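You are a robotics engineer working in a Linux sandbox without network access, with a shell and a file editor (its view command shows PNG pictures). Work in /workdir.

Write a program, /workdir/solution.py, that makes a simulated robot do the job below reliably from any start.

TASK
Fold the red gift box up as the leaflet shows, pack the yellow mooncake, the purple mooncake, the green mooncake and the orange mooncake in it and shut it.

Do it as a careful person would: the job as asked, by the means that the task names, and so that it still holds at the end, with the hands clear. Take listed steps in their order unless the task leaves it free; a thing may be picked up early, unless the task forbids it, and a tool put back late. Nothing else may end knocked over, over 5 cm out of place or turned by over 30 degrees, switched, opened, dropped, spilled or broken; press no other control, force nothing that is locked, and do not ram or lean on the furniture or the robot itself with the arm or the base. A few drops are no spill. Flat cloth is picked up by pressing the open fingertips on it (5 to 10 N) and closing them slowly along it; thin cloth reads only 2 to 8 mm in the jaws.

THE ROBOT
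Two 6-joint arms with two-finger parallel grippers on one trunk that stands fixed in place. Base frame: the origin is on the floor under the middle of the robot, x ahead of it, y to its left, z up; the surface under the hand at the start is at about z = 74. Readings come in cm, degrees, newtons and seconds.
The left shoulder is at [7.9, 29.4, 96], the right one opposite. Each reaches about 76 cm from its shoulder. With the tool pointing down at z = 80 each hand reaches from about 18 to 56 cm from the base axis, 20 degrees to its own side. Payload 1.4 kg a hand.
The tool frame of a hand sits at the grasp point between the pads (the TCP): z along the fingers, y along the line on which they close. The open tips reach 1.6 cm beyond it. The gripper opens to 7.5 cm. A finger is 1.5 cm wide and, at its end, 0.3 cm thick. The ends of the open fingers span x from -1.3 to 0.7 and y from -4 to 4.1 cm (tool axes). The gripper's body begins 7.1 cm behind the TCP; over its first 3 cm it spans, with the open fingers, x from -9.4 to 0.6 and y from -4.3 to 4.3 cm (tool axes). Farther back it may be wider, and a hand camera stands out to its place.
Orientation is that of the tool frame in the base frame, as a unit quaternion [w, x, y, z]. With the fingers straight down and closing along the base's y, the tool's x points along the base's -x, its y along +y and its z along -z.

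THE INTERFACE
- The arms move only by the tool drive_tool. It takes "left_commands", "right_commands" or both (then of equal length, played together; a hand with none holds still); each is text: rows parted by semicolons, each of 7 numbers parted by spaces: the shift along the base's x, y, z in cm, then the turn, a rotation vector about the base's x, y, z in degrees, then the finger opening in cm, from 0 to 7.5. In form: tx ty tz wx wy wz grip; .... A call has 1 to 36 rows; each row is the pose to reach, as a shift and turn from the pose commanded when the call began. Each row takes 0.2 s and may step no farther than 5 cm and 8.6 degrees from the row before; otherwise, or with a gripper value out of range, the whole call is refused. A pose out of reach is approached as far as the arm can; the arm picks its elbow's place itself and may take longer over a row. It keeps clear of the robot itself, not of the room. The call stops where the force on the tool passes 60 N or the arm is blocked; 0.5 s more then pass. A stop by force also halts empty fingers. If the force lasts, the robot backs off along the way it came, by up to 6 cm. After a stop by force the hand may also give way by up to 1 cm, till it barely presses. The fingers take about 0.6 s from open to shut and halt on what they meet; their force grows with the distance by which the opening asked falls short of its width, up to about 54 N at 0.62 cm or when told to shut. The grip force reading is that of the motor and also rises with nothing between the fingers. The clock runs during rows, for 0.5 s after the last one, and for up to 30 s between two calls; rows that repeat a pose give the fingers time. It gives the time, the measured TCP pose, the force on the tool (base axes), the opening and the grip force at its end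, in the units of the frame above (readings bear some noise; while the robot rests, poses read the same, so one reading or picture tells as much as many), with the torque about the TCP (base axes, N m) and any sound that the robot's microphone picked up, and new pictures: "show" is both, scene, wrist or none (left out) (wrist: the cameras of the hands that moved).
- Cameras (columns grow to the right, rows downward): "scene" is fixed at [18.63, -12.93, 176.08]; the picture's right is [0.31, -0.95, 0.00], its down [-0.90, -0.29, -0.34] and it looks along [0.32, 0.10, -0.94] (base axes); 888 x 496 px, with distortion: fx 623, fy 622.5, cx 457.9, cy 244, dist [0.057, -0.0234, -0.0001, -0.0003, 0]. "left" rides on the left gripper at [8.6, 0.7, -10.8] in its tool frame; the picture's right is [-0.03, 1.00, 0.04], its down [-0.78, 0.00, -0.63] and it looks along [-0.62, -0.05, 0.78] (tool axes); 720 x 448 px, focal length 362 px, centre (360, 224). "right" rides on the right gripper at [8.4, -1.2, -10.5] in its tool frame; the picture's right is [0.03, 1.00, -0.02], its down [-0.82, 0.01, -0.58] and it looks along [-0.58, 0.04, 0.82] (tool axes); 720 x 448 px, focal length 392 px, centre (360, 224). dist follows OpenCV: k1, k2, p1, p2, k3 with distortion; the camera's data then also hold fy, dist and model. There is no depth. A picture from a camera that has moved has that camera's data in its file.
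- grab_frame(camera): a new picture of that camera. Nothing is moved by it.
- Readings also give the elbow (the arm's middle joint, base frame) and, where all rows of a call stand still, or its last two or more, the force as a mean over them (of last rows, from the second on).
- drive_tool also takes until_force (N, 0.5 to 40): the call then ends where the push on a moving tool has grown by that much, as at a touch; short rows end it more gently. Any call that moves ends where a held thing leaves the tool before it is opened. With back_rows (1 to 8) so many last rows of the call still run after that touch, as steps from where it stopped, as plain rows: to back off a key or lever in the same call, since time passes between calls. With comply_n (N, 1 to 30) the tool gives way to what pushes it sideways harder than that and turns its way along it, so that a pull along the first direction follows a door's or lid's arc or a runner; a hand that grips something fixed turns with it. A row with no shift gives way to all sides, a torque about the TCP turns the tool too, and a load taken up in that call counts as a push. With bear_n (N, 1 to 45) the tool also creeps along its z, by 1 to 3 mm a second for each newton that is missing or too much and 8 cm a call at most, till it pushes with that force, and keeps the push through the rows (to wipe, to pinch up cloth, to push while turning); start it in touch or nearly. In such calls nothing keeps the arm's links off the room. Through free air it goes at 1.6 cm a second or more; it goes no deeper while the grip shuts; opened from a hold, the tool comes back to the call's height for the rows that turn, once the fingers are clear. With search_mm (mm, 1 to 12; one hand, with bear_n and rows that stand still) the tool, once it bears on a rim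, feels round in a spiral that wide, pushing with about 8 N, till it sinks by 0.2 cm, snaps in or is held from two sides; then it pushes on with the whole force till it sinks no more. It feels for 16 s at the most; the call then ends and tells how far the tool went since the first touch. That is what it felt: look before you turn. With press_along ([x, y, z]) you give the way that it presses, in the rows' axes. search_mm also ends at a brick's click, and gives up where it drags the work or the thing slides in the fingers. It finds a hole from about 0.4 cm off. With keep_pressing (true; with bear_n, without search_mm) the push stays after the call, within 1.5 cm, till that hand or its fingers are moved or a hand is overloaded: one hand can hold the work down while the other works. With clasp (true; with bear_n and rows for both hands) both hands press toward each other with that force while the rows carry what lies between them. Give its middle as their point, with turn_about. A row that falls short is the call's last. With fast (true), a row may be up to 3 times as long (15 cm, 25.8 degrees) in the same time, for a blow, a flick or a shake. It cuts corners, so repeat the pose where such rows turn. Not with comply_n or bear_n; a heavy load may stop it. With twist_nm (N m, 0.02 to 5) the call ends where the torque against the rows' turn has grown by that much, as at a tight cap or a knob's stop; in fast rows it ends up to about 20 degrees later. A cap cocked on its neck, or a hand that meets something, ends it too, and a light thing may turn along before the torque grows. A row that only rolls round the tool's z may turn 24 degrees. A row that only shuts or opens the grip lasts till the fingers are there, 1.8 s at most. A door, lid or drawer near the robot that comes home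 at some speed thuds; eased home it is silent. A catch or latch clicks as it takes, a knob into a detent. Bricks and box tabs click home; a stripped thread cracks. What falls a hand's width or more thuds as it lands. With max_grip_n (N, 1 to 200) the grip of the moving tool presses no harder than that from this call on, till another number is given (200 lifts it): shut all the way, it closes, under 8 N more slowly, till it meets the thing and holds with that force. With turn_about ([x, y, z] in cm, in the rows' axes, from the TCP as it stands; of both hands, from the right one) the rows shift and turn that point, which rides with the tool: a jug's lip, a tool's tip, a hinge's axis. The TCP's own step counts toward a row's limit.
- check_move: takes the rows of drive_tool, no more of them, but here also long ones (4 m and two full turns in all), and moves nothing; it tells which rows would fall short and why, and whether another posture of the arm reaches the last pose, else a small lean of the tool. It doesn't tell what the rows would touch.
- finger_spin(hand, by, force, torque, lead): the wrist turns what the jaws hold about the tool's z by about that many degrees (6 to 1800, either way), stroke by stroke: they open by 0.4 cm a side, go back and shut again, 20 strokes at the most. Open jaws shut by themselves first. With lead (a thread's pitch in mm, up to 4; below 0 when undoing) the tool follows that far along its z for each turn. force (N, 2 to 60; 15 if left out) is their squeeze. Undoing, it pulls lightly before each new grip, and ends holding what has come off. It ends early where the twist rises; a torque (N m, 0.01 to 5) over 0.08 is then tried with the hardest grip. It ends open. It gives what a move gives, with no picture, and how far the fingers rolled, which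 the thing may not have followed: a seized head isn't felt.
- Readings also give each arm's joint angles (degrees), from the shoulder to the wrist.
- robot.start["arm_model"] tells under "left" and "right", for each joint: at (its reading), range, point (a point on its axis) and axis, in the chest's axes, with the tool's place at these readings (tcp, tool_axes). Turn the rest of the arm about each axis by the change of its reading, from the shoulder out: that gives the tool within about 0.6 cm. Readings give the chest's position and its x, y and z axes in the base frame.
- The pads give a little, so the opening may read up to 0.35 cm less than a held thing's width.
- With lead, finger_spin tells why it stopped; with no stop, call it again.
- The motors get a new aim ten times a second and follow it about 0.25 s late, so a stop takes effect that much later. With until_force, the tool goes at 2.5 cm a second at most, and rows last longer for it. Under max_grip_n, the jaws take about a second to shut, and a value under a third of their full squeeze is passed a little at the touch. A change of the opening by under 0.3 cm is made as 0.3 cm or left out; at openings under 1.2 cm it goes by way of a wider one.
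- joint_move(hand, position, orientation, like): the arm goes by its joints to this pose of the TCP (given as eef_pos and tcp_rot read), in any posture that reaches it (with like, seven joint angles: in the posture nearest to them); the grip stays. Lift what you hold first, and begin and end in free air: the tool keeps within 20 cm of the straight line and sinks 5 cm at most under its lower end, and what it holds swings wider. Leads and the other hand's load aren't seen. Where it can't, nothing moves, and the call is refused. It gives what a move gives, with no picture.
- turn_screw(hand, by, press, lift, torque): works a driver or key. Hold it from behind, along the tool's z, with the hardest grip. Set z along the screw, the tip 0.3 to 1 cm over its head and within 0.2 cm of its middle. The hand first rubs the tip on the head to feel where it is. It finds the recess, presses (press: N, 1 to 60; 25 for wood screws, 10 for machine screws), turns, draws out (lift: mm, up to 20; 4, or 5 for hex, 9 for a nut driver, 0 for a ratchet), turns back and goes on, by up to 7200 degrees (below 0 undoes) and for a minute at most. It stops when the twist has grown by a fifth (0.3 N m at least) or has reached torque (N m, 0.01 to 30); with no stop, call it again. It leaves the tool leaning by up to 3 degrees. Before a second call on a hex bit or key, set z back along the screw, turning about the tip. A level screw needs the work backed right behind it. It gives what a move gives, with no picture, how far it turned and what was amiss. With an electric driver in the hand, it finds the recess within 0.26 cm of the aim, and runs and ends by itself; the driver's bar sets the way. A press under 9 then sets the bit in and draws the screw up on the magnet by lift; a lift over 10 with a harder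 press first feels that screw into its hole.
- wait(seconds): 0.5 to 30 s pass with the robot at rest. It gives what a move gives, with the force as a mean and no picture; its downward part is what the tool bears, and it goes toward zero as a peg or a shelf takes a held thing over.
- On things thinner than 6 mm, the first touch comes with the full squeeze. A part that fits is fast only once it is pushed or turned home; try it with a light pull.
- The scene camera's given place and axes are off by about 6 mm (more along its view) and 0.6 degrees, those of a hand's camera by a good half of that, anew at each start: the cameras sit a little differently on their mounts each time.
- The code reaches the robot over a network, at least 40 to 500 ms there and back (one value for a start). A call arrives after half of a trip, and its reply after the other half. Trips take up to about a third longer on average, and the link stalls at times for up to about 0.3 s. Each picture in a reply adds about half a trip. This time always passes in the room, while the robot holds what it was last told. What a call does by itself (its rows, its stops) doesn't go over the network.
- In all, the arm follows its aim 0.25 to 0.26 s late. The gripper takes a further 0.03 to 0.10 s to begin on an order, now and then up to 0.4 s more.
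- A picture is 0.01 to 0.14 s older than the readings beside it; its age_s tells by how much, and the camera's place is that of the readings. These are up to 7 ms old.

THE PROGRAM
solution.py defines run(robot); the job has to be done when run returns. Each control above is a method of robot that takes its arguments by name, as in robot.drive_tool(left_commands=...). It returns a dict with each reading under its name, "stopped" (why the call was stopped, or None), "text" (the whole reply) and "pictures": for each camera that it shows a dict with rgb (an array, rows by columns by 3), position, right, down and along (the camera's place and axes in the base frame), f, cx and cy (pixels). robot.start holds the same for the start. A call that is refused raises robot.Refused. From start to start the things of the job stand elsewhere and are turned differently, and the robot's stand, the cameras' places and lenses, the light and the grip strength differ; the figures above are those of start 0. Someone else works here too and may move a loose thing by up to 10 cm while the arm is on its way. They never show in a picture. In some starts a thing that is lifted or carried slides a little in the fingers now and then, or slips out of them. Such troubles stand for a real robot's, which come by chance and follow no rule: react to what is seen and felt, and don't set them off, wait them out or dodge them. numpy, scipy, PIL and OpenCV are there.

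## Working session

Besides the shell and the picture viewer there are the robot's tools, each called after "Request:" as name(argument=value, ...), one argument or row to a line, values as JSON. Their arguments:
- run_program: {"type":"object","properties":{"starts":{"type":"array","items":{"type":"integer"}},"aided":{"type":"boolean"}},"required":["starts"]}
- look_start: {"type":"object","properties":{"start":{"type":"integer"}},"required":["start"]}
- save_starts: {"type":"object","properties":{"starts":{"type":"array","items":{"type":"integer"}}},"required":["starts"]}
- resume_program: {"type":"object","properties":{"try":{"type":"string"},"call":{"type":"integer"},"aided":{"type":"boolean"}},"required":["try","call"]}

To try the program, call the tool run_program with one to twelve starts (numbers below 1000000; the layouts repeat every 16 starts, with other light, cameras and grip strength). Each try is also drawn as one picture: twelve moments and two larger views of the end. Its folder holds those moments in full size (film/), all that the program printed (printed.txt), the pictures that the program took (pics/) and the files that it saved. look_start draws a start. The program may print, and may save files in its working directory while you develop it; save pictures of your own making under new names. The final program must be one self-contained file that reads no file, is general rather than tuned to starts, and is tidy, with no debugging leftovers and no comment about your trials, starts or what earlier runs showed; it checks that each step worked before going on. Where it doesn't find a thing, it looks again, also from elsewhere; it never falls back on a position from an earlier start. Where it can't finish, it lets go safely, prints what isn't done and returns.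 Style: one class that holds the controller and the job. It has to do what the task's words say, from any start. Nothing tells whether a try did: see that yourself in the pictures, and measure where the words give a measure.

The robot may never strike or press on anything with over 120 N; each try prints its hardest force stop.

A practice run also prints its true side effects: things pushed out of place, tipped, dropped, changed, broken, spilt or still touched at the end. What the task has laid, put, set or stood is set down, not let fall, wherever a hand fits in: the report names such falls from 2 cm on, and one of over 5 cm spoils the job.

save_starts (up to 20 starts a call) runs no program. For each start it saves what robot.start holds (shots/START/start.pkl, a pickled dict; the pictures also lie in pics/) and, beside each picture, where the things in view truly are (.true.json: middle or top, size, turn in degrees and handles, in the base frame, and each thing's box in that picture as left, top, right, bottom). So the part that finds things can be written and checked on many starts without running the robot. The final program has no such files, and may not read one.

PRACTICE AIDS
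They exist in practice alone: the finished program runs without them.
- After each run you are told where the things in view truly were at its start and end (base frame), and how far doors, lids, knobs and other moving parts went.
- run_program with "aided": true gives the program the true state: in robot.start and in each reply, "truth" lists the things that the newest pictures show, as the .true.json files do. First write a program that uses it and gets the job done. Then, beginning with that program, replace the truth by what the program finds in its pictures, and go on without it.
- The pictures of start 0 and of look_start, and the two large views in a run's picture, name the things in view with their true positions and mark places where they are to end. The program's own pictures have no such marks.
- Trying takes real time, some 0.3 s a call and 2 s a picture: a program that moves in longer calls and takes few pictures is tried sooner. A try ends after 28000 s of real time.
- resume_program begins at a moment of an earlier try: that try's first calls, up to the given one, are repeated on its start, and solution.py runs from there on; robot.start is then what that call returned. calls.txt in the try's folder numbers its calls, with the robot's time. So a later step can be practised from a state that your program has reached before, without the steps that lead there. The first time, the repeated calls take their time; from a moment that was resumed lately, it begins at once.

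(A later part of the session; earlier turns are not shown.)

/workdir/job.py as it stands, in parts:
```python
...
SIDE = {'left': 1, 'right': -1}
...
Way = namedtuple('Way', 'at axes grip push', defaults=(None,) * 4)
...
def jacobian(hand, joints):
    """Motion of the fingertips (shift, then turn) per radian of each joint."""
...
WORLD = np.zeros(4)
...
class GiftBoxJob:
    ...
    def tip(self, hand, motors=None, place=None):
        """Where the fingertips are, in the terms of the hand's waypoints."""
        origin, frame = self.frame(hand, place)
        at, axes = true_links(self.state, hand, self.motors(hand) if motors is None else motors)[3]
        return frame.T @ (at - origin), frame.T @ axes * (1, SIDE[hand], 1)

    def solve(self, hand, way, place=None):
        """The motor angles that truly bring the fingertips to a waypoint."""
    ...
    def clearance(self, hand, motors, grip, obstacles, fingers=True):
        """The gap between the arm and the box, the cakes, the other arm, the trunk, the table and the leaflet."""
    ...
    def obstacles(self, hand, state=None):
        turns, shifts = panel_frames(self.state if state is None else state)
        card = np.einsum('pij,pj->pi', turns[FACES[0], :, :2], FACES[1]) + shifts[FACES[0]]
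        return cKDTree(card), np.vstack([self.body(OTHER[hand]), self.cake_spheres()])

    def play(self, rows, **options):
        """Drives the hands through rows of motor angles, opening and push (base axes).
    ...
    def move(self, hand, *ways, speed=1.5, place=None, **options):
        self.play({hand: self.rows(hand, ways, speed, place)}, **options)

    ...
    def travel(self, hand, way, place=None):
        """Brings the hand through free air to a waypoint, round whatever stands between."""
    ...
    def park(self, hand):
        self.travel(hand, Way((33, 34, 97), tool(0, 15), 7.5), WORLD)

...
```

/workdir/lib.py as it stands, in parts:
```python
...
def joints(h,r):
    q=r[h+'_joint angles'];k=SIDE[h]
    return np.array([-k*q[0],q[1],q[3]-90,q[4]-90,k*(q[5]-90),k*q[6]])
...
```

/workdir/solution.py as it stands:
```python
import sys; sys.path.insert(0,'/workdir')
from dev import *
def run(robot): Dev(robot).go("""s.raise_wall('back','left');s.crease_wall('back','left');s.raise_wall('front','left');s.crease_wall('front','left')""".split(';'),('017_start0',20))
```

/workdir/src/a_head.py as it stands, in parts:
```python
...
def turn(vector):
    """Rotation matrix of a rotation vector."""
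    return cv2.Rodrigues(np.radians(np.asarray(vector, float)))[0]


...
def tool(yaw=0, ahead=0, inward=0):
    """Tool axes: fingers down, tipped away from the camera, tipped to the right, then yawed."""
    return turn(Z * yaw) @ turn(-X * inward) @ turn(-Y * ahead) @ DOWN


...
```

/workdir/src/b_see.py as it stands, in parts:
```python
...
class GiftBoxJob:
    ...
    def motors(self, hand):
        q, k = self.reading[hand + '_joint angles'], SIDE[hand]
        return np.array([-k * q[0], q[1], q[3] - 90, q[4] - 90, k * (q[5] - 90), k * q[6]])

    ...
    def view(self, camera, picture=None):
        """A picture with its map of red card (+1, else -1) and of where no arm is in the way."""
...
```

```bash
cd /workdir && cat src/c_move.py src/d_job.py; cat go.sh dev.py lg.sh build.sh mont.py
```

```text
    # ------------------------------------------------------------------------ moving

    def frame(self, hand, place=None):
        """Origin and axes in which a hand's waypoints are given; the right hand's are mirrored."""
        place = self.state if place is None else place
        return np.array(place[:3]), turn(Z * place[3]) * (1, SIDE[hand], 1)

    def tip(self, hand, motors=None, place=None):
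        """Where the fingertips are, in the terms of the hand's waypoints."""
        origin, frame = self.frame(hand, place)
        at, axes = true_links(self.state, hand, self.motors(hand) if motors is None else motors)[3]
        return frame.T @ (at - origin), frame.T @ axes * (1, SIDE[hand], 1)

    def solve(self, hand, way, place=None):
        """The motor angles that truly bring the fingertips to a waypoint."""
        origin, frame = self.frame(hand, place)
        error, foot = self.state[ARM[hand]], shoulder(hand)
        base = turn(error[3:6])
        at = foot + base.T @ (origin + frame @ way.at - foot - error[:3])
        axes = base.T @ (frame @ way.axes * (1, SIDE[hand], 1)) @ turn(-error[12:])
        return solve_arm(hand, at, axes, error[6:12])

    def clearance(self, hand, motors, grip, obstacles, fingers=True):
        """The gap between the arm and the box, the cakes, the other arm, the trunk, the table and the leaflet."""
        card, spheres = obstacles
        body = self.body(hand, motors, grip)
        at, radius = body[:, :3], body[:, 3]
        first = 0 if fingers else 2 * len(FINGER)
        behind = (at - self.first_place[:3]) @ turn(Z * self.first_place[3])
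        gaps = [(cdist(at, spheres[:, :3]) - spheres[:, 3]).min(1) - radius,
                (card.query(at, distance_upper_bound=12)[0] - radius - CARD)[first:],
                (at[:, 2] - radius - self.state[2])[first:]]
        for points, (low, high) in ((at, TRUNK), (behind, LEAFLET)):
            outside = np.maximum(low - points, points - high)
            gaps.append(np.linalg.norm(np.maximum(outside, 0), axis=1) + np.minimum(outside.max(1), 0) - radius)
        return np.array([gap.min() for gap in gaps])

    def obstacles(self, hand, state=None):
        turns, shifts = panel_frames(self.state if state is None else state)
        card = np.einsum('pij,pj->pi', turns[FACES[0], :, :2], FACES[1]) + shifts[FACES[0]]
        return cKDTree(card), np.vstack([self.body(OTHER[hand]), self.cake_spheres()])

    def play(self, rows, **options):
        """Drives the hands through rows of motor angles, opening and push (base axes).

        The joints are soft and stick, so each aim is set beyond the wanted angles by the joints'
        friction and by what the push bends them."""
        aims = {hand: [] for hand in rows}
        for hand, steps in rows.items():
            for motors, grip, push in steps:
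                self.drag[hand] = np.clip(self.drag[hand] + (motors - self.aim[hand]) / .4, -1, 1)
                slope = jacobian(hand, motors)
                friction = np.array([.3, .2 + .024 * np.linalg.norm(slope[:2, 0]), .9, .9, .7, .9])
                bent = np.degrees(slope[:3].T @ push / 100 / STIFFNESS)
                aim = np.clip(motors + friction * self.drag[hand] + bent, LOWEST - 2, HIGHEST + 2)
                tip, axes = links(hand, aim)[3]
                aims[hand].append((tip - TCP_TO_TIP * axes[:, 2], axes, grip))
                self.aim[hand], self.grip[hand], self.push[hand] = motors, grip, push
        paths = {hand: [] for hand in rows}
        for i in range(max(map(len, aims.values()))):
            ends = {hand: ((paths[hand] or [self.commanded[hand]])[-1], aims[hand][min(i, len(aims[hand]) - 1)])
                    for hand in rows}
            count = 1 + int(max(max(np.linalg.norm(b[0] - a[0]) / 4.8, np.linalg.norm(turn_of(b[1] @ a[1].T)) / 8.4)
                                for a, b in ends.values()))
            for hand, (a, b) in ends.items():
                paths[hand] += [(a[0] + (b[0] - a[0]) * t, turn(turn_of(b[1] @ a[1].T) * t) @ a[1], b[2])
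                                for t in np.arange(1, count + 1) / count]
        for i in range(0, max(map(len, paths.values())), 36):
            commands = {}
            for hand, path in paths.items():
                at, axes = self.commanded[hand]
                commands[hand + '_commands'] = ';'.join(
                    ' '.join(f'{number:.3f}' for number in (*(row[0] - at), *turn_of(row[1] @ axes.T), row[2]))
                    for row in path[i:i + 36])
                self.commanded[hand] = path[i:i + 36][-1][:2]
            self.reading = self.robot.drive_tool(**commands, **options)
            if self.reading['stopped'] or any('out of reach' in key for key in self.reading):
                raise Unfinished('a move ended early')

    def rows(self, hand, ways, speed=1.5, place=None):
        """Rows along straight lines through the waypoints, at `speed` cm a row."""
        frame = self.frame(hand, place)[1]
        last = Way(*self.tip(hand, self.aim[hand], place), self.grip[hand], frame.T @ self.push[hand])
        rows = []
        for way in ways:
            way = Way(*(old if new is None else np.asarray(new, float) for old, new in zip(last, way)))
            shift, spin, gain = way.at - last.at, turn_of(way.axes @ last.axes.T), way.push - last.push
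            count = 1 + int(max(np.linalg.norm(shift) / speed, np.linalg.norm(spin) / 6,
                                np.linalg.norm(gain) / 3, abs(way.grip - last.grip) / 2 / speed))
            for t in np.arange(1, count + 1) / count:
                motors = self.solve(hand, Way(last.at + shift * t, turn(spin * t) @ last.axes), place)
                rows.append((motors, last.grip + (way.grip - last.grip) * t, frame @ (last.push + gain * t)))
            last = way
        return rows

    def move(self, hand, *ways, speed=1.5, place=None, **options):
        self.play({hand: self.rows(hand, ways, speed, place)}, **options)

    @staticmethod
    def sweep(hand, stops):
        """Evenly spaced motor angles through the stops."""
        path = []
        for a, b in zip(stops, stops[1:]):
            rate = jacobian(hand, (a + b) / 2) @ np.radians(b - a)
            count = 1 + int(max(np.linalg.norm(rate[:3]) / 2.5, np.degrees(np.linalg.norm(rate[3:])) / 7,
                                np.abs(b - a).max() / 8))
            path += list(np.linspace(a, b, count + 1)[1:])
        return path

    def travel(self, hand, way, place=None):
        """Brings the hand through free air to a waypoint, round whatever stands between."""
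        grip = self.grip[hand] if way.grip is None else way.grip
        obstacles = self.obstacles(hand)
        ends = self.aim[hand], self.solve(hand, way, place)
        poses = [links(hand, end)[3] for end in ends]
        wanted = [min(2, self.clearance(hand, end, grip, obstacles).min()) for end in ends]
        chance = np.random.default_rng(0)
        best = None
        for attempt in range(60):
            lift = Z * (2 + attempt % 5 * 4) + chance.normal(size=(2, 3)) * min(attempt // 5 * 2, 7)
            vias = [solve_arm(hand, at + by, axes) for (at, axes), by in zip(poses, lift)] if attempt else []
            path = self.sweep(hand, [ends[0], *vias, ends[1]])
            gaps = np.array([self.clearance(hand, motors, grip, obstacles).min() for motors in path])
            steps = np.arange(len(path))
            short = np.minimum(2, np.minimum(wanted[0] + .3 * steps, wanted[1] + .3 * steps[::-1])) - gaps
            cost = (np.maximum(short, 0) ** 2).sum() + .02 * len(path)
            if best is None or cost < best[0]:
                best = cost, path
            if short.max() < .3:
                break
        self.play({hand: [(motors, grip, np.zeros(3)) for motors in best[1]]})

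    # ------------------------------------------------------------------------ handling

    def park(self, hand):
        self.travel(hand, Way((33, 34, 97), tool(0, 15), 7.5), WORLD)

    def gaze(self, hand, axes, target=(0, 0, 2), distance=30):
        """Puts the hand where its camera has the target in clear view beside the open fingers."""
        at = target - axes @ (distance * np.array([-.42, 0, .9]) + (8.4, .8, -12.3))
        self.travel(hand, Way(at, axes, 7.5))

    def survey(self):
        """Finds the blank and learns, by looking at it from several sides, where the hands truly are."""
        views = [self.view(camera, picture) for camera, picture in self.robot.start['pictures'].items()]
        self.find_blank(views)
        self.observe(views=views)
        self.first_place = self.state[:4].copy()
        self.park('right')
        for hand in SIDE:
            views = []
            for yaw, ahead, inward, distance in ((-10, 20, 25, 30), (-65, 25, 0, 30), (-30, 25, -15, 34), (15, 10, 25, 34)):
                self.gaze(hand, tool(yaw - SIDE[hand] * self.state[3], ahead, inward), (5, 3, 0), distance)
                views.append(self.view(hand))
                self.observe(views=views[-1:])
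            self.find_fingertips(views)
            self.park(hand)
        self.observe('scene')
        self.first_place = self.state[:4].copy()

    def hold_down(self, hand, at, axes, grip=6, force=22):
        """Pins the card to the table with both fingertips."""
        spot = np.array([*at, CARD])
        self.travel(hand, Way(spot + 4 * Z, axes, grip))
        self.move(hand, Way(spot + Z), Way(spot), Way(), Way(push=-force * Z), speed=1)

    def let_up(self, hand, height=4):
        self.move(hand, Way(push=0 * Z), Way(self.tip(hand)[0] + height * Z))

    def pry(self, hand, hinge, length, rise, force=6):
        """Lifts a flat flap by the friction of one pad on its edge, so that it stays ajar."""
        axes = tool(0, 8, 10)
        hinge = np.array([*hinge, 0]) - 1.5 * axes[:, 1]
        self.travel(hand, Way(hinge + (length + 1) * Y + 4 * Z, axes, 3))
        self.move(hand, Way(hinge + (length + 1) * Y - .3 * Z), Way(), Way(push=-1.5 * Z),
                  Way(hinge + (length - 2.5) * Y), speed=.5)
        hinge += (self.tip(hand)[0] - hinge - length * Y) * (0, 1, 1)
        spokes = [cos(a) * Y + sin(a) * Z for a in np.linspace(0, rise, 6)[1:]]
        self.move(hand, Way(hinge + length * Y, push=-force * Y - 2 * Z), speed=1)
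        self.move(hand, *(Way(hinge + length * spoke, push=-force * spoke) for spoke in spokes), speed=.4)
        self.move(hand, Way(hinge + (length + 1) * spokes[-1] + 1.5 * Y, push=0 * Z))

    @staticmethod
    def on_ear(end, wall, ear, up, out, slant, grip):
        """The waypoint with the jaws astride an ear, for these angles of the wall and of the ear."""
        rise = np.array([end * cos(wall), 0, sin(wall)])
        face = np.array([-end * sin(wall), 0, cos(wall)])
        spoke, across = cos(ear) * Y + sin(ear) * face, sin(ear) * Y - cos(ear) * face
        along = -cos(slant) * spoke - sin(slant) * rise
        at = (end * FLOOR_X, EAR_Y, CARD / 2) + up * rise + out * spoke - across * (grip - CARD) / 2
        return Way(at, np.array([np.cross(across, along), across, along]).T, grip)

    def raise_wall(self, wall, hand):
        """Lifts a long wall from the table by one of its ears."""
        end, helper, ear = END[wall], OTHER[hand], f'{hand} {wall} ear'
        self.hold_down(helper, (end * 8.7, 3), tool(-30, 25) if end > 0 else tool(-60, 20), 3)
        self.pry(hand, (end * 8.7, EAR_Y), EAR, 52)
        self.expect({ear: 18})
        self.observe(hand, helper, 'scene')
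        self.let_up(helper)
        self.hold_down(helper, (0 if end > 0 else 1, 2), tool(-45, 28) if end > 0 else tool(-60, 25))
        first, last = (-8, 35) if end > 0 else (25, 50)
        under = self.on_ear(end, 0, 37, 2.6, 0, first, 2.5)
        self.travel(hand, under._replace(at=under.at + 8 * Y + 3 * Z))
        self.move(hand, Way(under.at + 7.5 * Y + .4 * Z), Way(under.at + 5 * Y + .4 * Z),
                  self.on_ear(end, 0, 40, 3, 4, first, 2.5), self.on_ear(end, 0, 50, 3.8, 2.8, first, 1.5), speed=.7)
        self.move(hand, self.on_ear(end, 0, 50, 3.8, 2.8, first, 0), *[Way()] * 5, max_grip_n=12)
        for part in np.linspace(0, 1, 10)[1:].reshape(3, 3):
            self.move(hand, *(self.on_ear(end, 85 * t, 50, 3.8 - .7 * t, 2.8, first + (last - first) * t, 0)
                              for t in part), speed=.5)
        self.view(helper)
        at, axes = self.tip(hand)
        self.move(hand, Way(grip=3), Way(at - 7 * axes[:, 2]))
        self.expect({ear: 25, wall + ' wall': 38})
        self.observe(hand, helper, 'scene')

    def crease_wall(self, wall, hand):
        """Folds a raised wall right over, so that it springs back to upright."""
        end, helper = END[wall], OTHER[hand]
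        self.let_up(helper)
        self.hold_down(helper, (end * 1.5, 19.5), tool(-60, 20), 6)

        def behind(angle, axes=None):
            return Way((end * (FLOOR_X + 4.5 * cos(angle) + .7 * sin(angle)), 6,
                        CARD / 2 + 4.5 * sin(angle) - .3 * cos(angle)), axes)

        if end > 0:
            self.travel(hand, Way((FLOOR_X + 5.5, 18, 3), tool(0, 0, 55), 0))
            ways = [Way((FLOOR_X + 5.5, 16, 1.2)), Way((FLOOR_X + 4.5, 12, 1.5)), behind(70), behind(90)]
            axes = tool(0, 10, 35)
        else:
            axes = tool(-35, 30)
            self.travel(hand, Way((-FLOOR_X - 7.5, 6, 3), axes, 0))
            ways = [behind(70), behind(90)]
        self.move(hand, *ways, behind(110), behind(130, axes), behind(150), behind(172), speed=.8)
        self.move(hand, Way(push=-8 * Z))
        self.move(hand, behind(150)._replace(push=0 * Z), behind(125), behind(100, tool(0, 0, 55) if end > 0 else None), behind(60), speed=1)
        self.move(hand, Way((end * (FLOOR_X + 6), 16 if end > 0 else 8, 6)))
        self.expect({wall + ' wall': 85})
        self.gaze(hand, tool(-40, 20, 10))
        self.observe(hand, helper, 'scene')
        self.let_up(helper)
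        self.park(hand)

# usage: go.sh "step;step" [try call]
cd /workdir; sh build.sh; python3 -c "import job" || exit 1
R=None; [ -n "$2" ] && R="('$2',$3)"
cat > solution.py <<EOT
import sys; sys.path.insert(0,'/workdir')
from dev import *
def run(robot): Dev(robot).go("""$1""".split(';'),$R)
EOT
from job import *
import pickle,time,os,sys,traceback,shutil
np.set_printoptions(suppress=True,linewidth=220,precision=1)
def fm(v): return ','.join('%.1f'%x for x in v)
def ab(n): return ''.join(x[0] for x in n.split()) if n!='lid' else 'lid'
class Spy:
    def __init__(s,robot,job): s.robot=robot;s.job=job;s.start=robot.start;s.Refused=robot.Refused
    def __getattr__(s,n):
        f=getattr(s.robot,n)
        def g(**k):
            s.job.n+=1;r=f(**k);s.job.note(r);return r
        return g
class Dev(GiftBoxJob):
    def __init__(s,robot):
        s.n=0;s.T={};s.fresh={};s.f=open('log.txt','w');s.nobs=0
        super().__init__(Spy(robot,s));s.note(robot.start);shutil.copy('/workdir/job.py','job_used.py')
    def log(s,*a): print(*a,file=s.f,flush=True)
    def note(s,r):
        for e in r.get('truth') or []:
            n=e['name'].replace('red gift box ','');s.T[n]=e;s.fresh[n]=s.n
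        ex={k:v for k,v in r.items() if not k.startswith(('left_','right_','chest')) and 'allow a turn' not in k and k not in('text','t','truth','pictures','arm_model') and v}
        if ex: s.log('   !!',ex)
    def tru(s,since,changed=False):
        o=[];last=s.__dict__.setdefault('last',{})
        for n,e in s.T.items():
            if s.fresh[n]<since: continue
            if 'now' in e: v='%s=%.0f'%(ab(n),e['now']);key=np.array([e['now']/2.])
            elif n=='red gift box': v='box(%.1f %.1f %.1f %d t%d)'%(*e['centre'],e['yaw']+90,e['tilt']);key=np.r_[np.array(e['centre'])*4,e['yaw']/1.5,e['tilt']/1.5]
            elif 'cake' in n: v='%s(%.1f %.1f %.1f %d t%d)'%(n[:3],*e['centre'],e['yaw'],e['tilt']);key=np.r_[np.array(e['centre'])*4,e['yaw']/2,e['tilt']/2]
            else: continue
            if n not in last or np.abs(key-last[n]).max()>=1:
                if n in last or 'now' not in e or abs(e['now'])>2: o.append(v)
                last[n]=key
        return ' '.join(o)
    def play(s,rows,**k):
        who=[f.name for f in traceback.extract_stack() if f.name not in('play','move','<lambda>')][-1];info=[]
        for h,R in rows.items():
            ob=s.obstacles(h);c=np.min([s.clearance(h,m,g,ob,who=='travel') for m,g,_ in R[::2]+R[-1:]],0);M=np.array([m for m,_,_ in R])
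            lim=''.join(str(i+1) for i in np.flatnonzero(((M<=LOWEST+.01)|(M>=HIGHEST-.01)).any(0)))
            info.append(' '.join('%s:%.1f'%(n,v) for n,v in zip(('arm','card','table','trunk','leaf'),c) if v<(.5 if n!='card' or who=='travel' else -9))+(' LIM'+lim if lim else ''))
        try: super().play(rows,**k)
        finally:
            for h,i in zip(rows,info):
                p=s.tip(h)[0];e=p-s.tip(h,s.aim[h])[0];t=s.tru(s.n);dull=who in('travel','let_up','hold_down') and not i and not t and np.abs(e).max()<1.3
                s.log('%s%3d %s'%('.' if dull else ' ',s.n,who[:9]),h[0],fm(p),'e',fm(e),'w%.1f'%s.width(h),i,t)
    def observe(s,*cams,views=()):
        n0=s.n;views=list(views)+[s.view(c) for c in cams];t=time.process_time()
        pickle.dump(dict(state=s.state.copy(),doubt=s.doubt.copy(),T={k:v for k,v in s.T.items() if s.fresh[k]>=n0},reading={k:v for k,v in s.reading.items() if k!='pictures'},cakes=s.cakes,red_level=s.red_level,
            views=[(v.camera,dict(v.picture,rgb=cv2.imencode('.jpg',v.picture['rgb'],[1,97,cv2.IMWRITE_JPEG_SAMPLING_FACTOR,cv2.IMWRITE_JPEG_SAMPLING_FACTOR_444])[1])) for v in views]),open('obs%03d.pkl'%s.n,'wb'))
        r=super().observe(views=views);b=s.T.get('red gift box');sd=np.sqrt(np.diag(s.doubt))
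        d=s.state[:4]-(np.r_[b['centre'][:2],b['centre'][2]-.15,b['yaw']+90] if b else 0)
        s.log(' %3d OBS %s %.2f'%(s.n,''.join(v.camera[0] for v in views),r),fm(d),*['%s=%.0f%s%s'%(ab(n),s.angle(n),'?' if sd[i]>4 else '','(%.0f)'%s.T[n]['now'] if s.fresh.get(n,-1)>=n0 and abs(s.T[n]['now']-s.angle(n))>3 else '') for n,i in CREASE.items() if abs(s.angle(n))>3 or (s.fresh.get(n,-1)>=n0 and abs(s.T[n]['now'])>3)],'%.1fs'%(time.process_time()-t))
        return r
    def go(s,steps,resume=None):
        if resume:
            d=pickle.load(open('/workdir/runs/%s/at%03d.pkl'%resume,'rb'));d.pop('T');d.pop('fresh');s.__dict__.update(d)
        for st in steps:
            s.log('==',st,'from call',s.n,'t',s.reading['t'])
            try: exec(st,globals(),dict(s=s))
            except Exception: s.log('EXC',repr(sys.exc_info()[1]),[(f.name,f.lineno) for f in traceback.extract_tb(sys.exc_info()[2])][2:]);break
            s.mark()
    def mark(s):
        pickle.dump({k:v for k,v in s.__dict__.items() if k not in('robot','f','reading')},open('at%03d.pkl'%s.n,'wb'))
cd /workdir; n=$(ls runs | tail -1 | cut -c1-3); for d in runs/${n}_*; do echo "## $d"; sed -n "/${1:-==}/,\$p" $d/log.txt | grep -v -E "^\.|${2:-^$}"; done
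cd /workdir; cat src/*.py > job.py
import cv2,numpy as np,sys
def mont(files,out='/workdir/v/m.png',cols=2,w=None,flip=True):
    ims=[]
    for f in files:
        im=cv2.imread(f)
        if flip and ('_left' in f or '_right' in f): im=np.ascontiguousarray(im[::-1,::-1])
        im=np.clip(255*(im/255.)**0.75,0,255).astype(np.uint8)
        if w: im=cv2.resize(im,(w,int(im.shape[0]*w/im.shape[1])),interpolation=cv2.INTER_AREA)
        cv2.putText(im,'/'.join(f.split('/')[-3::2]),(4,14),0,0.5,(0,255,255),1)
        ims.append(im)
    H=max(i.shape[0] for i in ims);W=max(i.shape[1] for i in ims)
    rows=(len(ims)+cols-1)//cols
    m=np.zeros((rows*H,cols*W,3),np.uint8)
    for k,i in enumerate(ims): m[k//cols*H:k//cols*H+i.shape[0],k%cols*W:k%cols*W+i.shape[1]]=i
    cv2.imwrite(out,m)
if __name__=='__main__':
    mont(sys.argv[3:],cols=int(sys.argv[1]),w=int(sys.argv[2]) or None)
```

View /workdir/start0/pics/000_scene.png

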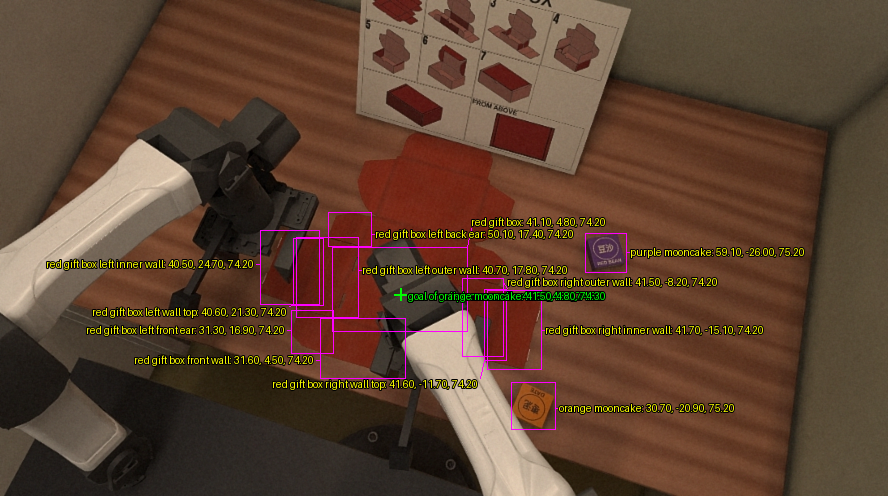

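```bash
cd /workdir && ls runs && ls runs/018_start0 runs/018_start0/film && cat runs/018_start0/log.txt | head -90
```

```text
003_start0
004_start4
005_start4
006_start4
007_start4
008_start0
009_start0
010_start0
011_start6
012_start6
013_start0
014_start0
015_start0
016_start0
016_start10
016_start3
016_start6
017_start0
018_start0
runs/018_start0:
at044.pkl
at058.pkl
calls.txt
film
film.png
job_used.py
log.txt
obs030.pkl
obs044.pkl
obs056.pkl
obs068.pkl
pics
printed.txt
solution.py

runs/018_start0/film:
00_0s.png
01_13s.png
02_30s.png
03_38s.png
04_52s.png
05_61s.png
06_79s.png
07_85s.png
08_100s.png
09_112s.png
10_138s.png
11_148s.png
== s.raise_wall('back','left') from call 20 t 30.5
. 21 travel r 8.3,2.9,4.0 e -0.4,-0.1,-0.3 w3.0  
. 22 hold_down r 7.9,3.3,-0.3 e -0.8,0.3,-0.6 w3.0  
. 23 travel l 8.6,14.9,4.0 e -0.1,-0.1,-0.3 w2.9  
  24 pry l 8.5,13.7,0.0 e -0.2,2.2,-0.2 w3.0  
  25 pry l 8.5,13.7,0.2 e -0.2,0.0,0.2 w3.0  
  26 pry l 8.5,12.5,3.8 e -0.2,1.1,-1.0 w3.0  lbe=37
  27 pry l 8.4,13.8,5.3 e -0.3,0.2,-0.2 w2.9  lbe=14
  30 OBS lrs 0.86 -0.3,-0.6,0.1,-0.7 lbe=11 0.2s
. 31 let_up r 8.4,2.6,4.1 e -0.1,-0.2,-0.0 w3.0  
. 32 travel r -0.5,2.3,3.9 e -0.5,0.3,-0.4 w6.0  
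. 33 hold_down r -1.0,2.7,-0.2 e -1.0,0.7,-0.5 w6.0  
. 34 travel l 8.6,17.1,3.6 e -0.4,0.3,-0.4 w2.4  
  35 raise_wal l 9.8,11.0,2.3 e -0.4,0.1,-0.4 w1.5  lbe=46
  36 raise_wal l 9.9,11.4,2.0 e -0.3,0.0,-0.2 w0.3  lbe=51
  37 raise_wal l 8.8,11.3,3.1 e 0.3,-0.1,-0.6 w0.4  bw=17
  38 raise_wal l 6.9,11.4,3.9 e 0.4,-0.0,-0.2 w0.6  lbe=54 bw=41
  39 raise_wal l 5.2,11.4,3.8 e 0.5,0.0,0.4 w0.8  lbe=58 bw=61
  41 raise_wal l 1.1,15.1,8.3 e 0.1,0.0,0.2 w3.0  lbe=30 bw=24
  44 OBS lrs 0.74 -0.2,-0.6,0.1,-0.6 bw=23 lbe=31 0.3s
== s.crease_wall('back','left') from call 44 t 79.0
. 45 let_up r -1.2,2.9,3.7 e -0.0,0.0,-0.1 w6.0  
. 46 travel r 1.2,19.8,3.9 e -0.3,0.3,-0.4 w6.0  
. 47 hold_down r 0.7,19.9,-0.0 e -0.8,0.4,-0.3 w6.0  
. 48 travel l 11.9,18.2,2.6 e -0.0,0.2,-0.4 w0.1  
  49 crease_wa l 7.1,9.2,1.3 e 5.1,3.2,0.2 w0.0  box(39.6 4.6 74.4 6 t1) lbe=78 bw=38
  50 crease_wa l 5.8,9.4,-0.1 e 3.8,3.4,-1.2 w0.1  box(39.3 4.5 74.2 6 t0) lbe=82 bw=30
  51 crease_wa l 9.0,7.5,3.3 e -0.2,1.5,-0.6 w0.1  box(40.6 4.3 76.8 3 t11) riw=3 rwt=3 lbe=46 rfe=4 row=5 bw=14 rbe=3 llw=-4
  52 crease_wa l 12.6,15.9,6.1 e 0.2,-0.1,0.1 w0.1  box(40.7 4.5 74.2 3 t0) riw=0 rwt=-0 lbe=42 rfe=1 row=0 llw=-2
  53 travel l -6.7,7.1,13.9 e -0.7,0.3,-0.4 w7.5  LIM4 
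  56 OBS lrs 0.84 -0.1,-0.6,0.1,-0.8 bw=18 lbe=31(42) 0.2s
. 57 let_up r 0.4,19.8,3.9 e -0.3,0.1,-0.3 w6.0  
  58 travel l -6.5,30.5,22.8 e -0.1,0.1,-0.1 w7.5  bw=19
== s.raise_wall('front','left') from call 58 t 118.2
. 59 travel r -8.6,2.5,4.6 e 0.1,-0.5,0.3 w3.0  
. 60 hold_down r -9.6,3.6,-0.1 e -0.9,0.6,-0.4 w3.0  
. 61 travel l -9.4,15.1,4.0 e -0.7,0.1,-0.2 w3.6  
  62 pry l -9.1,13.7,-0.0 e -0.4,2.2,-0.3 w3.0  
  63 pry l -9.1,13.7,0.1 e -0.4,0.0,0.2 w3.0  
  64 pry l -9.0,12.1,4.3 e -0.3,0.7,-0.4 w3.0  lfe=44
  65 pry l -9.1,13.6,5.3 e -0.4,0.0,-0.2 w3.0  lfe=18
  68 OBS lrs 0.85 -0.4,-0.5,0.1,-0.5 bw=18 lfe=18 lbe=33(42) 0.2s
. 69 let_up r -9.5,3.7,3.9 e -0.1,-0.0,-0.1 w3.0  
. 70 travel r 1.1,2.2,4.3 e 0.1,0.2,-0.0 w6.0  
. 71 hold_down r 0.1,2.9,-0.2 e -0.9,0.9,-0.5 w6.0  
   !! {'left hand out of reach, approached as far as the arm can': "row 7 (row 7: the arm would meet the robot's body; short by 1.4 cm and 9.0 degrees)"}
  72 travel l -8.6,16.2,2.7 e 0.4,-0.7,-1.3 w2.4 card:0.2 trunk:-2.1 
EXC Unfinished('a move ended early') [('raise_wall', 782), ('travel', 709), ('play', 41), ('play', 656)]
```

View /workdir/runs/018_start0/film.png

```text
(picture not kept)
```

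```bash
cd /workdir && cp src/d_job.py old_d_job.py && python3 - <<'E'
s=open('src/d_job.py').read()
s=s[:s.index("    @staticmethod\n    def on_ear")]
s+='''    def lever(self, hand, hinge, out, length, axes, rise=45, squeeze=7, force=14):
        """Bends a flat flap up: one finger pins the card at the crease, the other's pad lifts the edge."""
        pin, about = np.array([*hinge, CARD]) - .5 * out, np.cross(out, Z)

        def tilted(angle, span, **more):
            return Way(pin + turn(about * angle) @ out * span / 2, turn(about * angle) @ axes, **more)

        span = min(7.5, length + 1.5)
        down = tilted(-4, span, grip=span)
        self.travel(hand, down._replace(at=down.at + 4 * Z))
        self.move(hand, Way(down.at + Z), down, Way(), Way(push=-force * Z), speed=1)
        self.move(hand, tilted(-4, length + .5), max_grip_n=squeeze)
        self.play({hand: [(self.aim[hand], length - 1.5, self.push[hand])] * 6})
        self.move(hand, *(tilted(angle, length + .5) for angle in np.linspace(0, rise, 9)))
        self.view(hand)
        self.move(hand, Way(push=0 * Z), Way(self.tip(hand)[0] + Z, grip=7.5), Way(self.tip(hand)[0] + 5 * Z))
'''
open('src/d_job.py','w').write(s)
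E
sh go.sh "s.lever('left',(20.3,LID_Y),Y,WING,tool(0,20));s.lever('left',(0,16.8),Y,6.1,tool(0,10));s.lever('left',(-6.4,-4),-X,WALL,tool(-90,30),35)" 017_start0 20
```

```text
(no output)
```

Request:
resume_program(
  try="017_start0",
  call=20,
  aided=true,
)

```text
start 0: the program ran to its end; ended at 89 s after 21 calls; force stops 0; side effects: none; picture: runs/019_start0/film.png
truly, at the start (base frame, cm): red gift box middle [41.1, 4.8, 74.2], turned -88.0 degrees; yellow mooncake middle [48.2, 31.4, 75.2], turned -49.0 degrees; red gift box inside top [41.5, 4.8, 74.3], turned -88.0 degrees; purple mooncake middle [59.1, -26.0, 75.2], turned -62.0 degrees; green mooncake middle [50.6, 41.9, 75.2], turned 158.0 degrees; orange mooncake middle [30.7, -20.9, 75.2], turned 83.0 degrees; red gift box right front ear middle [32.0, -7.8, 74.2], turned to -0.0 degrees (shut 90.0, open 0.0); red gift box front wall middle [31.6, 4.5, 74.2], turned to 0.0 degrees (shut 90.0, open 0.0); red gift box left front ear middle [31.3, 16.9, 74.2], turned to -0.0 degrees (shut 90.0, open 0.0); red gift box left wall top middle [40.6, 21.3, 74.2], turned to 0.0 degrees (shut 90.0, open 0.0); red gift box left outer wall middle [40.7, 17.8, 74.2], turned to 0.0 degrees (shut 90.0, open 0.0); red gift box left inner wall middle [40.5, 24.7, 74.2], turned to 0.0 degrees (shut 90.0, open 0.0); red gift box right outer wall middle [41.5, -8.2, 74.2], turned to 0.0 degrees (shut 90.0, open 0.0); red gift box right wall top middle [41.6, -11.7, 74.2], turned to 0.0 degrees (shut 90.0, open 0.0); red gift box right inner wall middle [41.7, -15.1, 74.2], turned to 0.0 degrees (shut 90.0, open 0.0); red gift box left back ear middle [50.1, 17.4, 74.2], turned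 to 0.0 degrees (shut 90.0, open 0.0)
truly, at the end (base frame, cm): red gift box middle [40.9, 4.9, 74.2], turned -89.0 degrees; yellow mooncake middle [48.2, 31.4, 75.2], turned -49.0 degrees; red gift box inside top [41.3, 4.9, 74.3], turned -89.0 degrees; purple mooncake middle [59.1, -26.0, 75.2], turned -62.0 degrees; green mooncake middle [50.6, 41.9, 75.2], turned 158.0 degrees; orange mooncake middle [30.7, -20.9, 75.2], turned 83.0 degrees; red gift box front wall middle [31.4, 4.6, 74.2], turned to 0.1 degrees (shut 90.0, open 0.0); red gift box right front ear middle [31.7, -7.7, 74.2], turned to 0.0 degrees (shut 90.0, open 0.0); red gift box right outer wall middle [41.2, -8.1, 74.2], turned to 0.0 degrees (shut 90.0, open 0.0); red gift box right wall top middle [41.2, -11.6, 74.2], turned to -0.0 degrees (shut 90.0, open 0.0); red gift box left front ear middle [31.2, 17.0, 74.2], turned to 0.0 degrees (shut 90.0, open 0.0); red gift box back wall middle [50.4, 5.1, 74.2], turned to -0.0 degrees (shut 90.0, open 0.0); red gift box left outer wall middle [40.6, 17.9, 74.2], turned to 0.0 degrees (shut 90.0, open 0.0); red gift box right inner wall middle [41.3, -15.1, 74.2], turned to -0.0 degrees (shut 90.0, open 0.0); red gift box right back ear middle [50.6, -7.3, 74.2], turned to 0.0 degrees (shut 90.0, open 0.0); red gift box left wall top middle [40.5, 21.3, 74.2], turned to 0.0 degrees (shut 90.0, open 0.0)
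truly, parts that move: red gift box right front ear turns from 90 (shut) to 0 (open) degrees: -0 at the start, -0 to -0 on the way, 0 at the end; red gift box front wall turns from 90 (shut) to 0 (open) degrees: 0 at the start, 0 to 0.1 on the way, 0.1 at the end; red gift box left front ear turns from 90 (shut) to 0 (open) degrees: -0 at the start, -0 to -0 on the way, 0 at the end; red gift box left wall top turns from 90 (shut) to 0 (open) degrees: 0 at the start, 0 to 4.4 on the way, 0 at the end; red gift box left outer wall turns from 90 (shut) to 0 (open) degrees: 0 at the start, 0 to 0 on the way, 0 at the end; red gift box left inner wall turns from 90 (shut) to 0 (open) degrees: 0 at the start, 0 to 42.9 on the way, 17.7 at the end; red gift box right outer wall turns from 90 (shut) to 0 (open) degrees: 0 at the start, 0 to 0 on the way, 0 at the end; red gift box right wall top turns from 90 (shut) to 0 (open) degrees: 0 at the start, 0 to 0 on the way, -0 at the end
```

```bash
cd /workdir && sh lg.sh
```

```text
## runs/019_start0
== s.lever('left',(20.3,LID_Y),Y,WING,tool(0,20)) from call 20 t 30.5
  22 lever l 20.0,11.6,-0.2 e -0.3,-0.1,-0.3 w6.8  
  23 lever l 19.9,11.4,-0.2 e -0.4,0.2,-0.3 w6.8  
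  24 lever l 20.0,11.9,-0.2 e -0.3,0.7,-0.3 w4.8  
  25 lever l 20.0,10.5,1.3 e -0.3,0.1,-1.1 w3.8  LIM3 
  27 lever l 20.0,10.9,6.3 e -0.0,0.4,0.1 w7.5  LIM3 llw=6
== s.lever('left',(0,16.8),Y,6.1,tool(0,10)) from call 27 t 51.1
  29 lever l -0.4,20.1,-0.0 e -0.4,0.1,-0.1 w7.5  
  30 lever l -0.4,19.9,-0.1 e -0.4,0.3,-0.1 w7.5  
  31 lever l -0.4,20.1,-0.1 e -0.4,0.5,-0.1 w6.3  box(41.0 5.2 74.2 1 t0)
  32 lever l -0.4,19.0,2.1 e -0.4,0.4,-0.5 w5.8  liw=43 lwt=4
  34 lever l -0.2,19.3,7.0 e 0.2,0.3,-0.1 w7.5  box(41.0 4.9 74.2 1 t0) liw=18 lwt=0
== s.lever('left',(-6.4,-4),-X,WALL,tool(-90,30),35) from call 34 t 69.5
  36 lever l -10.2,-3.5,0.2 e -0.6,0.5,0.1 w7.5  
  37 lever l -10.2,-3.5,0.1 e -0.9,0.5,0.0 w7.5  
  38 lever l -10.1,-3.5,0.1 e -0.8,0.5,0.0 w6.7  
  39 lever l -8.2,-3.4,1.6 e 0.5,0.6,-0.7 w4.7  
  41 lever l -8.4,-3.6,6.6 e -0.1,-0.2,0.1 w7.5  
```

```bash
cd /workdir && ls runs/019_start0/pics | grep png | tail -5; python3 mont.py 3 520 $(ls runs/019_start0/pics/*left.png | tail -3)
```

```text
027_scene.png
035_left.png
045_left.png
055_left.png
```

View /workdir/v/m.png

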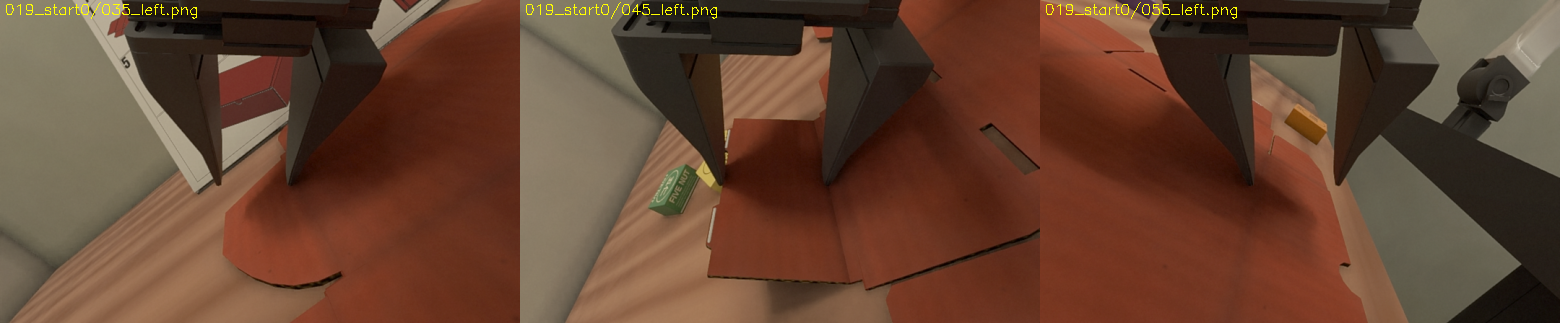

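```bash
cd /workdir && python3 - <<'E'
s=open('dev.py').read()
s=s.replace("""                p=s.tip(h)[0];""","""                open('joints.txt','a').write(' '.join(map(str,[s.n,who,h,*s.aim[h].round(2),*s.motors(h).round(2),*s.drag[h].round(2),*s.push[h].round(1)]))+'\\n')
                p=s.tip(h)[0];""")
s+='''    def wander(s,n):
        r=np.random.default_rng(int(s.state[0]*10))
        for h in SIDE:
            for i in range(n):
                at=np.array([r.uniform(33,50),r.uniform(-5,25),r.uniform(82,90)]);ax=tool(r.uniform(-90,10),r.uniform(5,35),r.uniform(-30,40))
                m=s.solve(h,Way(at,ax),WORLD)
                if s.clearance(h,m,3,s.obstacles(h)).min()<3: continue
                s.travel(h,Way(at,ax,3),WORLD)
                for k in range(3):
                    at=at+r.normal(size=3)*1.2;s.move(h,Way(at),place=WORLD,speed=1)
            s.park(h)
'''
open('dev.py','w').write(s)
E
sh go.sh "s.survey();s.wander(22)"
```

```text
(no output)
```

Request:
run_program(
  starts=[0,3],
  aided=true,
)

```text
start 0: the program ran to its end; ended at 288 s after 198 calls; force stops 0; side effects: none; picture: runs/020_start0/film.png
truly, at the start (base frame, cm): red gift box middle [41.1, 4.8, 74.2], turned -88.0 degrees; yellow mooncake middle [48.2, 31.4, 75.2], turned -49.0 degrees; red gift box inside top [41.5, 4.8, 74.3], turned -88.0 degrees; purple mooncake middle [59.1, -26.0, 75.2], turned -62.0 degrees; green mooncake middle [50.6, 41.9, 75.2], turned 158.0 degrees; orange mooncake middle [30.7, -20.9, 75.2], turned 83.0 degrees; red gift box right front ear middle [32.0, -7.8, 74.2], turned to -0.0 degrees (shut 90.0, open 0.0); red gift box front wall middle [31.6, 4.5, 74.2], turned to 0.0 degrees (shut 90.0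, open 0.0); red gift box left front ear middle [31.3, 16.9, 74.2], turned to -0.0 degrees (shut 90.0, open 0.0); red gift box left wall top middle [40.6, 21.3, 74.2], turned to 0.0 degrees (shut 90.0, open 0.0); red gift box left outer wall middle [40.7, 17.8, 74.2], turned to 0.0 degrees (shut 90.0, open 0.0); red gift box left inner wall middle [40.5, 24.7, 74.2], turned to 0.0 degrees (shut 90.0, open 0.0); red gift box right outer wall middle [41.5, -8.2, 74.2], turned to 0.0 degrees (shut 90.0, open 0.0); red gift box right wall top middle [41.6, -11.7, 74.2], turned to 0.0 degrees (shut 90.0, open 0.0); red gift box right inner wall middle [41.7, -15.1, 74.2], turned to 0.0 degrees (shut 90.0, open 0.0); red gift box left back ear middle [50.1, 17.4, 74.2], turned to 0.0 degrees (shut 90.0, open 0.0)
truly, at the end (base frame, cm): red gift box middle [41.1, 4.8, 74.2], turned -88.0 degrees; yellow mooncake middle [48.2, 31.4, 75.2], turned -49.0 degrees; red gift box inside top [41.5, 4.8, 74.3], turned -88.0 degrees; purple mooncake middle [59.1, -26.0, 75.2], turned -62.0 degrees; green mooncake middle [50.6, 41.9, 75.2], turned 158.0 degrees; orange mooncake middle [30.7, -20.9, 75.2], turned 83.0 degrees; red gift box left inner wall middle [40.5, 24.7, 74.2], turned to 0.0 degrees (shut 90.0, open 0.0); red gift box left wall top middle [40.6, 21.3, 74.2], turned to 0.0 degrees (shut 90.0, open 0.0); red gift box left front ear middle [31.3, 16.9, 74.2], turned to -0.0 degrees (shut 90.0, open 0.0); red gift box left outer wall middle [40.7, 17.8, 74.2], turned to 0.0 degrees (shut 90.0, open 0.0); red gift box right inner wall middle [41.7, -15.1, 74.2], turned to 0.0 degrees (shut 90.0, open 0.0); red gift box right wall top middle [41.6, -11.7, 74.2],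 turned to 0.0 degrees (shut 90.0, open 0.0); red gift box left back ear middle [50.1, 17.4, 74.2], turned to 0.0 degrees (shut 90.0, open 0.0); red gift box right front ear middle [32.0, -7.8, 74.2], turned to -0.0 degrees (shut 90.0, open 0.0); red gift box right outer wall middle [41.5, -8.2, 74.2], turned to 0.0 degrees (shut 90.0, open 0.0); red gift box front wall middle [31.6, 4.5, 74.2], turned to 0.0 degrees (shut 90.0, open 0.0)
truly, parts that move: red gift box right front ear turns from 90 (shut) to 0 (open) degrees: -0 at the start, -0 to -0 on the way, -0 at the end; red gift box front wall turns from 90 (shut) to 0 (open) degrees: 0 at the start, 0 to 0 on the way, 0 at the end; red gift box left front ear turns from 90 (shut) to 0 (open) degrees: -0 at the start, -0 to -0 on the way, -0 at the end; red gift box left wall top turns from 90 (shut) to 0 (open) degrees: 0 at the start, 0 to 0 on the way, 0 at the end; red gift box left outer wall turns from 90 (shut) to 0 (open) degrees: 0 at the start, 0 to 0 on the way, 0 at the end; red gift box left inner wall turns from 90 (shut) to 0 (open) degrees: 0 at the start, 0 to 0 on the way, 0 at the end; red gift box right outer wall turns from 90 (shut) to 0 (open) degrees: 0 at the start, 0 to 0 on the way, 0 at the end; red gift box right wall top turns from 90 (shut) to 0 (open) degrees: 0 at the start, 0 to 0 on the way, 0 at the end

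start 3: the program ran to its end; ended at 309 s after 198 calls; force stops 0; side effects: none; picture: runs/020_start3/film.png
truly, at the start (base frame, cm): red gift box middle [41.1, -5.2, 75.0], turned -87.0 degrees; yellow mooncake middle [69.1, 21.0, 76.2], turned -87.0 degrees; red gift box inside top [41.5, -5.2, 75.2], turned -87.0 degrees; purple mooncake middle [35.0, -37.3, 76.2], turned 88.0 degrees; green mooncake middle [35.6, 38.4, 76.2], turned 167.0 degrees; orange mooncake middle [59.6, -29.0, 76.2], turned 36.0 degrees; red gift box right front ear middle [32.4, -18.1, 75.0], turned to -0.0 degrees (shut 90.0, open 0.0); red gift box right outer wall middle [41.9, -18.2, 75.0], turned to 0.0 degrees (shut 90.0, open 0.0); red gift box right wall top middle [42.1, -21.6, 75.0], turned to 0.0 degrees (shut 90.0, open 0.0); red gift box right inner wall middle [42.3, -25.1, 75.0], turned to 0.0 degrees (shut 90.0, open 0.0); red gift box front wall middle [31.6, -5.7, 75.0], turned to 0.0 degrees (shut 90.0, open 0.0); red gift box left front ear middle [30.9, 6.6, 75.0], turned to -0.0 degrees (shut 90.0, open 0.0); red gift box right back ear middle [51.2, -17.0, 75.0], turned to 0.0 degrees (shut 90.0, open 0.0); red gift box left outer wall middle [40.3, 7.8, 75.0], turned to 0.0 degrees (shut 90.0, open 0.0); red gift box left wall top middle [40.1, 11.3, 75.0], turned to 0.0 degrees (shut 90.0, open 0.0); red gift box back wall middle [50.6, -4.6, 75.0], turned to -0.0 degrees (shut 90.0, open 0.0)
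truly, at the end (base frame, cm): red gift box middle [41.1, -5.2, 75.0], turned -87.0 degrees; yellow mooncake middle [69.1, 21.0, 76.2], turned -87.0 degrees; red gift box inside top [41.5, -5.2, 75.2], turned -87.0 degrees; purple mooncake middle [35.0, -37.3, 76.2], turned 88.0 degrees; green mooncake middle [35.6, 38.4, 76.2], turned 167.0 degrees; orange mooncake middle [59.6, -29.0, 76.2], turned 36.0 degrees; red gift box right inner wall middle [42.3, -25.1, 75.0], turned to 0.0 degrees (shut 90.0, open 0.0); red gift box right front ear middle [32.4, -18.1, 75.0], turned to -0.0 degrees (shut 90.0, open 0.0); red gift box right wall top middle [42.1, -21.6, 75.0], turned to 0.0 degrees (shut 90.0, open 0.0); red gift box right outer wall middle [41.9, -18.2, 75.0], turned to 0.0 degrees (shut 90.0, open 0.0); red gift box left inner wall middle [39.9, 14.7, 75.0], turned to 0.0 degrees (shut 90.0, open 0.0); red gift box left wall top middle [40.1, 11.3, 75.0], turned to 0.0 degrees (shut 90.0, open 0.0); red gift box right back ear middle [51.2, -17.0, 75.0], turned to 0.0 degrees (shut 90.0, open 0.0); red gift box left front ear middle [30.9, 6.6, 75.0], turned to -0.0 degrees (shut 90.0, open 0.0); red gift box left outer wall middle [40.3, 7.8, 75.0], turned to 0.0 degrees (shut 90.0, open 0.0); red gift box front wall middle [31.6, -5.7, 75.0], turned to 0.0 degrees (shut 90.0, open 0.0)
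truly, parts that move: red gift box right front ear turns from 90 (shut) to 0 (open) degrees: -0 at the start, -0 to -0 on the way, -0 at the end; red gift box right outer wall turns from 90 (shut) to 0 (open) degrees: 0 at the start, 0 to 0 on the way, 0 at the end; red gift box right wall top turns from 90 (shut) to 0 (open) degrees: 0 at the start, 0 to 0 on the way, 0 at the end; red gift box right inner wall turns from 90 (shut) to 0 (open) degrees: 0 at the start, 0 to 0 on the way, 0 at the end; red gift box front wall turns from 90 (shut) to 0 (open) degrees: 0 at the start, 0 to 0 on the way, 0 at the end; red gift box left front ear turns from 90 (shut) to 0 (open) degrees: -0 at the start, -0 to -0 on the way, -0 at the end; red gift box right back ear turns from 90 (shut) to 0 (open) degrees: 0 at the start, 0 to 0 on the way, 0 at the end; red gift box left outer wall turns from 90 (shut) to 0 (open) degrees: 0 at the start, 0 to 0 on the way, 0 at the end
```

```bash
cd /workdir && grep -h -E "EXC|!!" runs/020_*/log.txt; cat > t7.py <<'E'
from job import *
import glob,sys
np.set_printoptions(suppress=True,linewidth=200,precision=2)
for f in sorted(glob.glob('runs/%s_*/joints.txt'%sys.argv[1])):
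  for hand in SIDE:
    D=np.array([[float(x) for x in l.split()[3:]] for l in open(f) if l.split()[2]==hand])
    aim,got,drag=D[:,:6],D[:,6:12],D[:,12:18];E=got-aim
    J=np.array([jacobian(hand,m) for m in aim]);G=J[:,2,:]
    fr=np.array([[.3,.2+.024*np.linalg.norm(j[:2,0]),.9,.9,.7,.9] for j in J])
    print(f,hand,len(D),'tip mean',np.einsum('nij,nj->ni',J[:,:3],np.radians(E)).mean(0),'sd',np.einsum('nij,nj->ni',J[:,:3],np.radians(E)).std(0))
    R=E.copy();o=[]
    for j in range(6):
        A=np.c_[np.ones(len(D)),drag[:,j],(G[:,j]-G[:,j].mean())/10]
        c=np.linalg.lstsq(A,E[:,j],rcond=None)[0];R[:,j]-=A@c;o.append('%s r%.2f'%(c,R[:,j].std()))
    print('   ',' '.join(o),'res',np.einsum('nij,nj->ni',J[:,:3],np.radians(R)).std(0))
E
python3 t7.py 020
```

```text
runs/020_start0/joints.txt left 94 tip mean [-0.09  0.05 -0.22] sd [0.2  0.17 0.18]
    [-0.03  0.03  0.  ] r0.14 [ 0.19 -0.08 -0.17] r0.27 [0.15 0.03 0.07] r0.33 [-0.04 -0.11 -0.13] r0.45 [ 0.06 -0.22 -0.13] r0.36 [-0.06 -0.09 -0.49] r0.47 res [0.17 0.15 0.17]
runs/020_start0/joints.txt right 95 tip mean [-0.11 -0.03 -0.18] sd [0.22 0.17 0.21]
    [-0.02  0.04  0.  ] r0.14 [ 0.16 -0.11 -0.06] r0.41 [0.11 0.07 0.23] r0.65 [ 0.02 -0.14  0.05] r0.47 [ 0.03 -0.23 -0.25] r0.39 [-0.02 -0.05 -0.11] r0.43 res [0.19 0.15 0.16]
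runs/020_start3/joints.txt left 94 tip mean [-0.12  0.1  -0.17] sd [0.2  0.18 0.2 ]
    [ 0.   -0.05  0.  ] r0.16 [ 0.09 -0.1  -0.23] r0.32 [0.2  0.03 0.27] r0.46 [ 0.06 -0.19 -0.02] r0.45 [ 0.1  -0.09 -0.14] r0.35 [ 0.04 -0.14 -0.22] r0.46 res [0.19 0.19 0.21]
runs/020_start3/joints.txt right 95 tip mean [-0.12 -0.08 -0.23] sd [0.24 0.16 0.22]
    [-0.02  0.05  0.  ] r0.17 [ 0.21 -0.09 -0.06] r0.42 [ 0.16 -0.06 -0.1 ] r0.55 [ 0.07 -0.26 -0.07] r0.46 [-0.   -0.16 -0.25] r0.37 [ 0.13  0.01 -0.08] r0.48 res [0.21 0.15 0.21]
```

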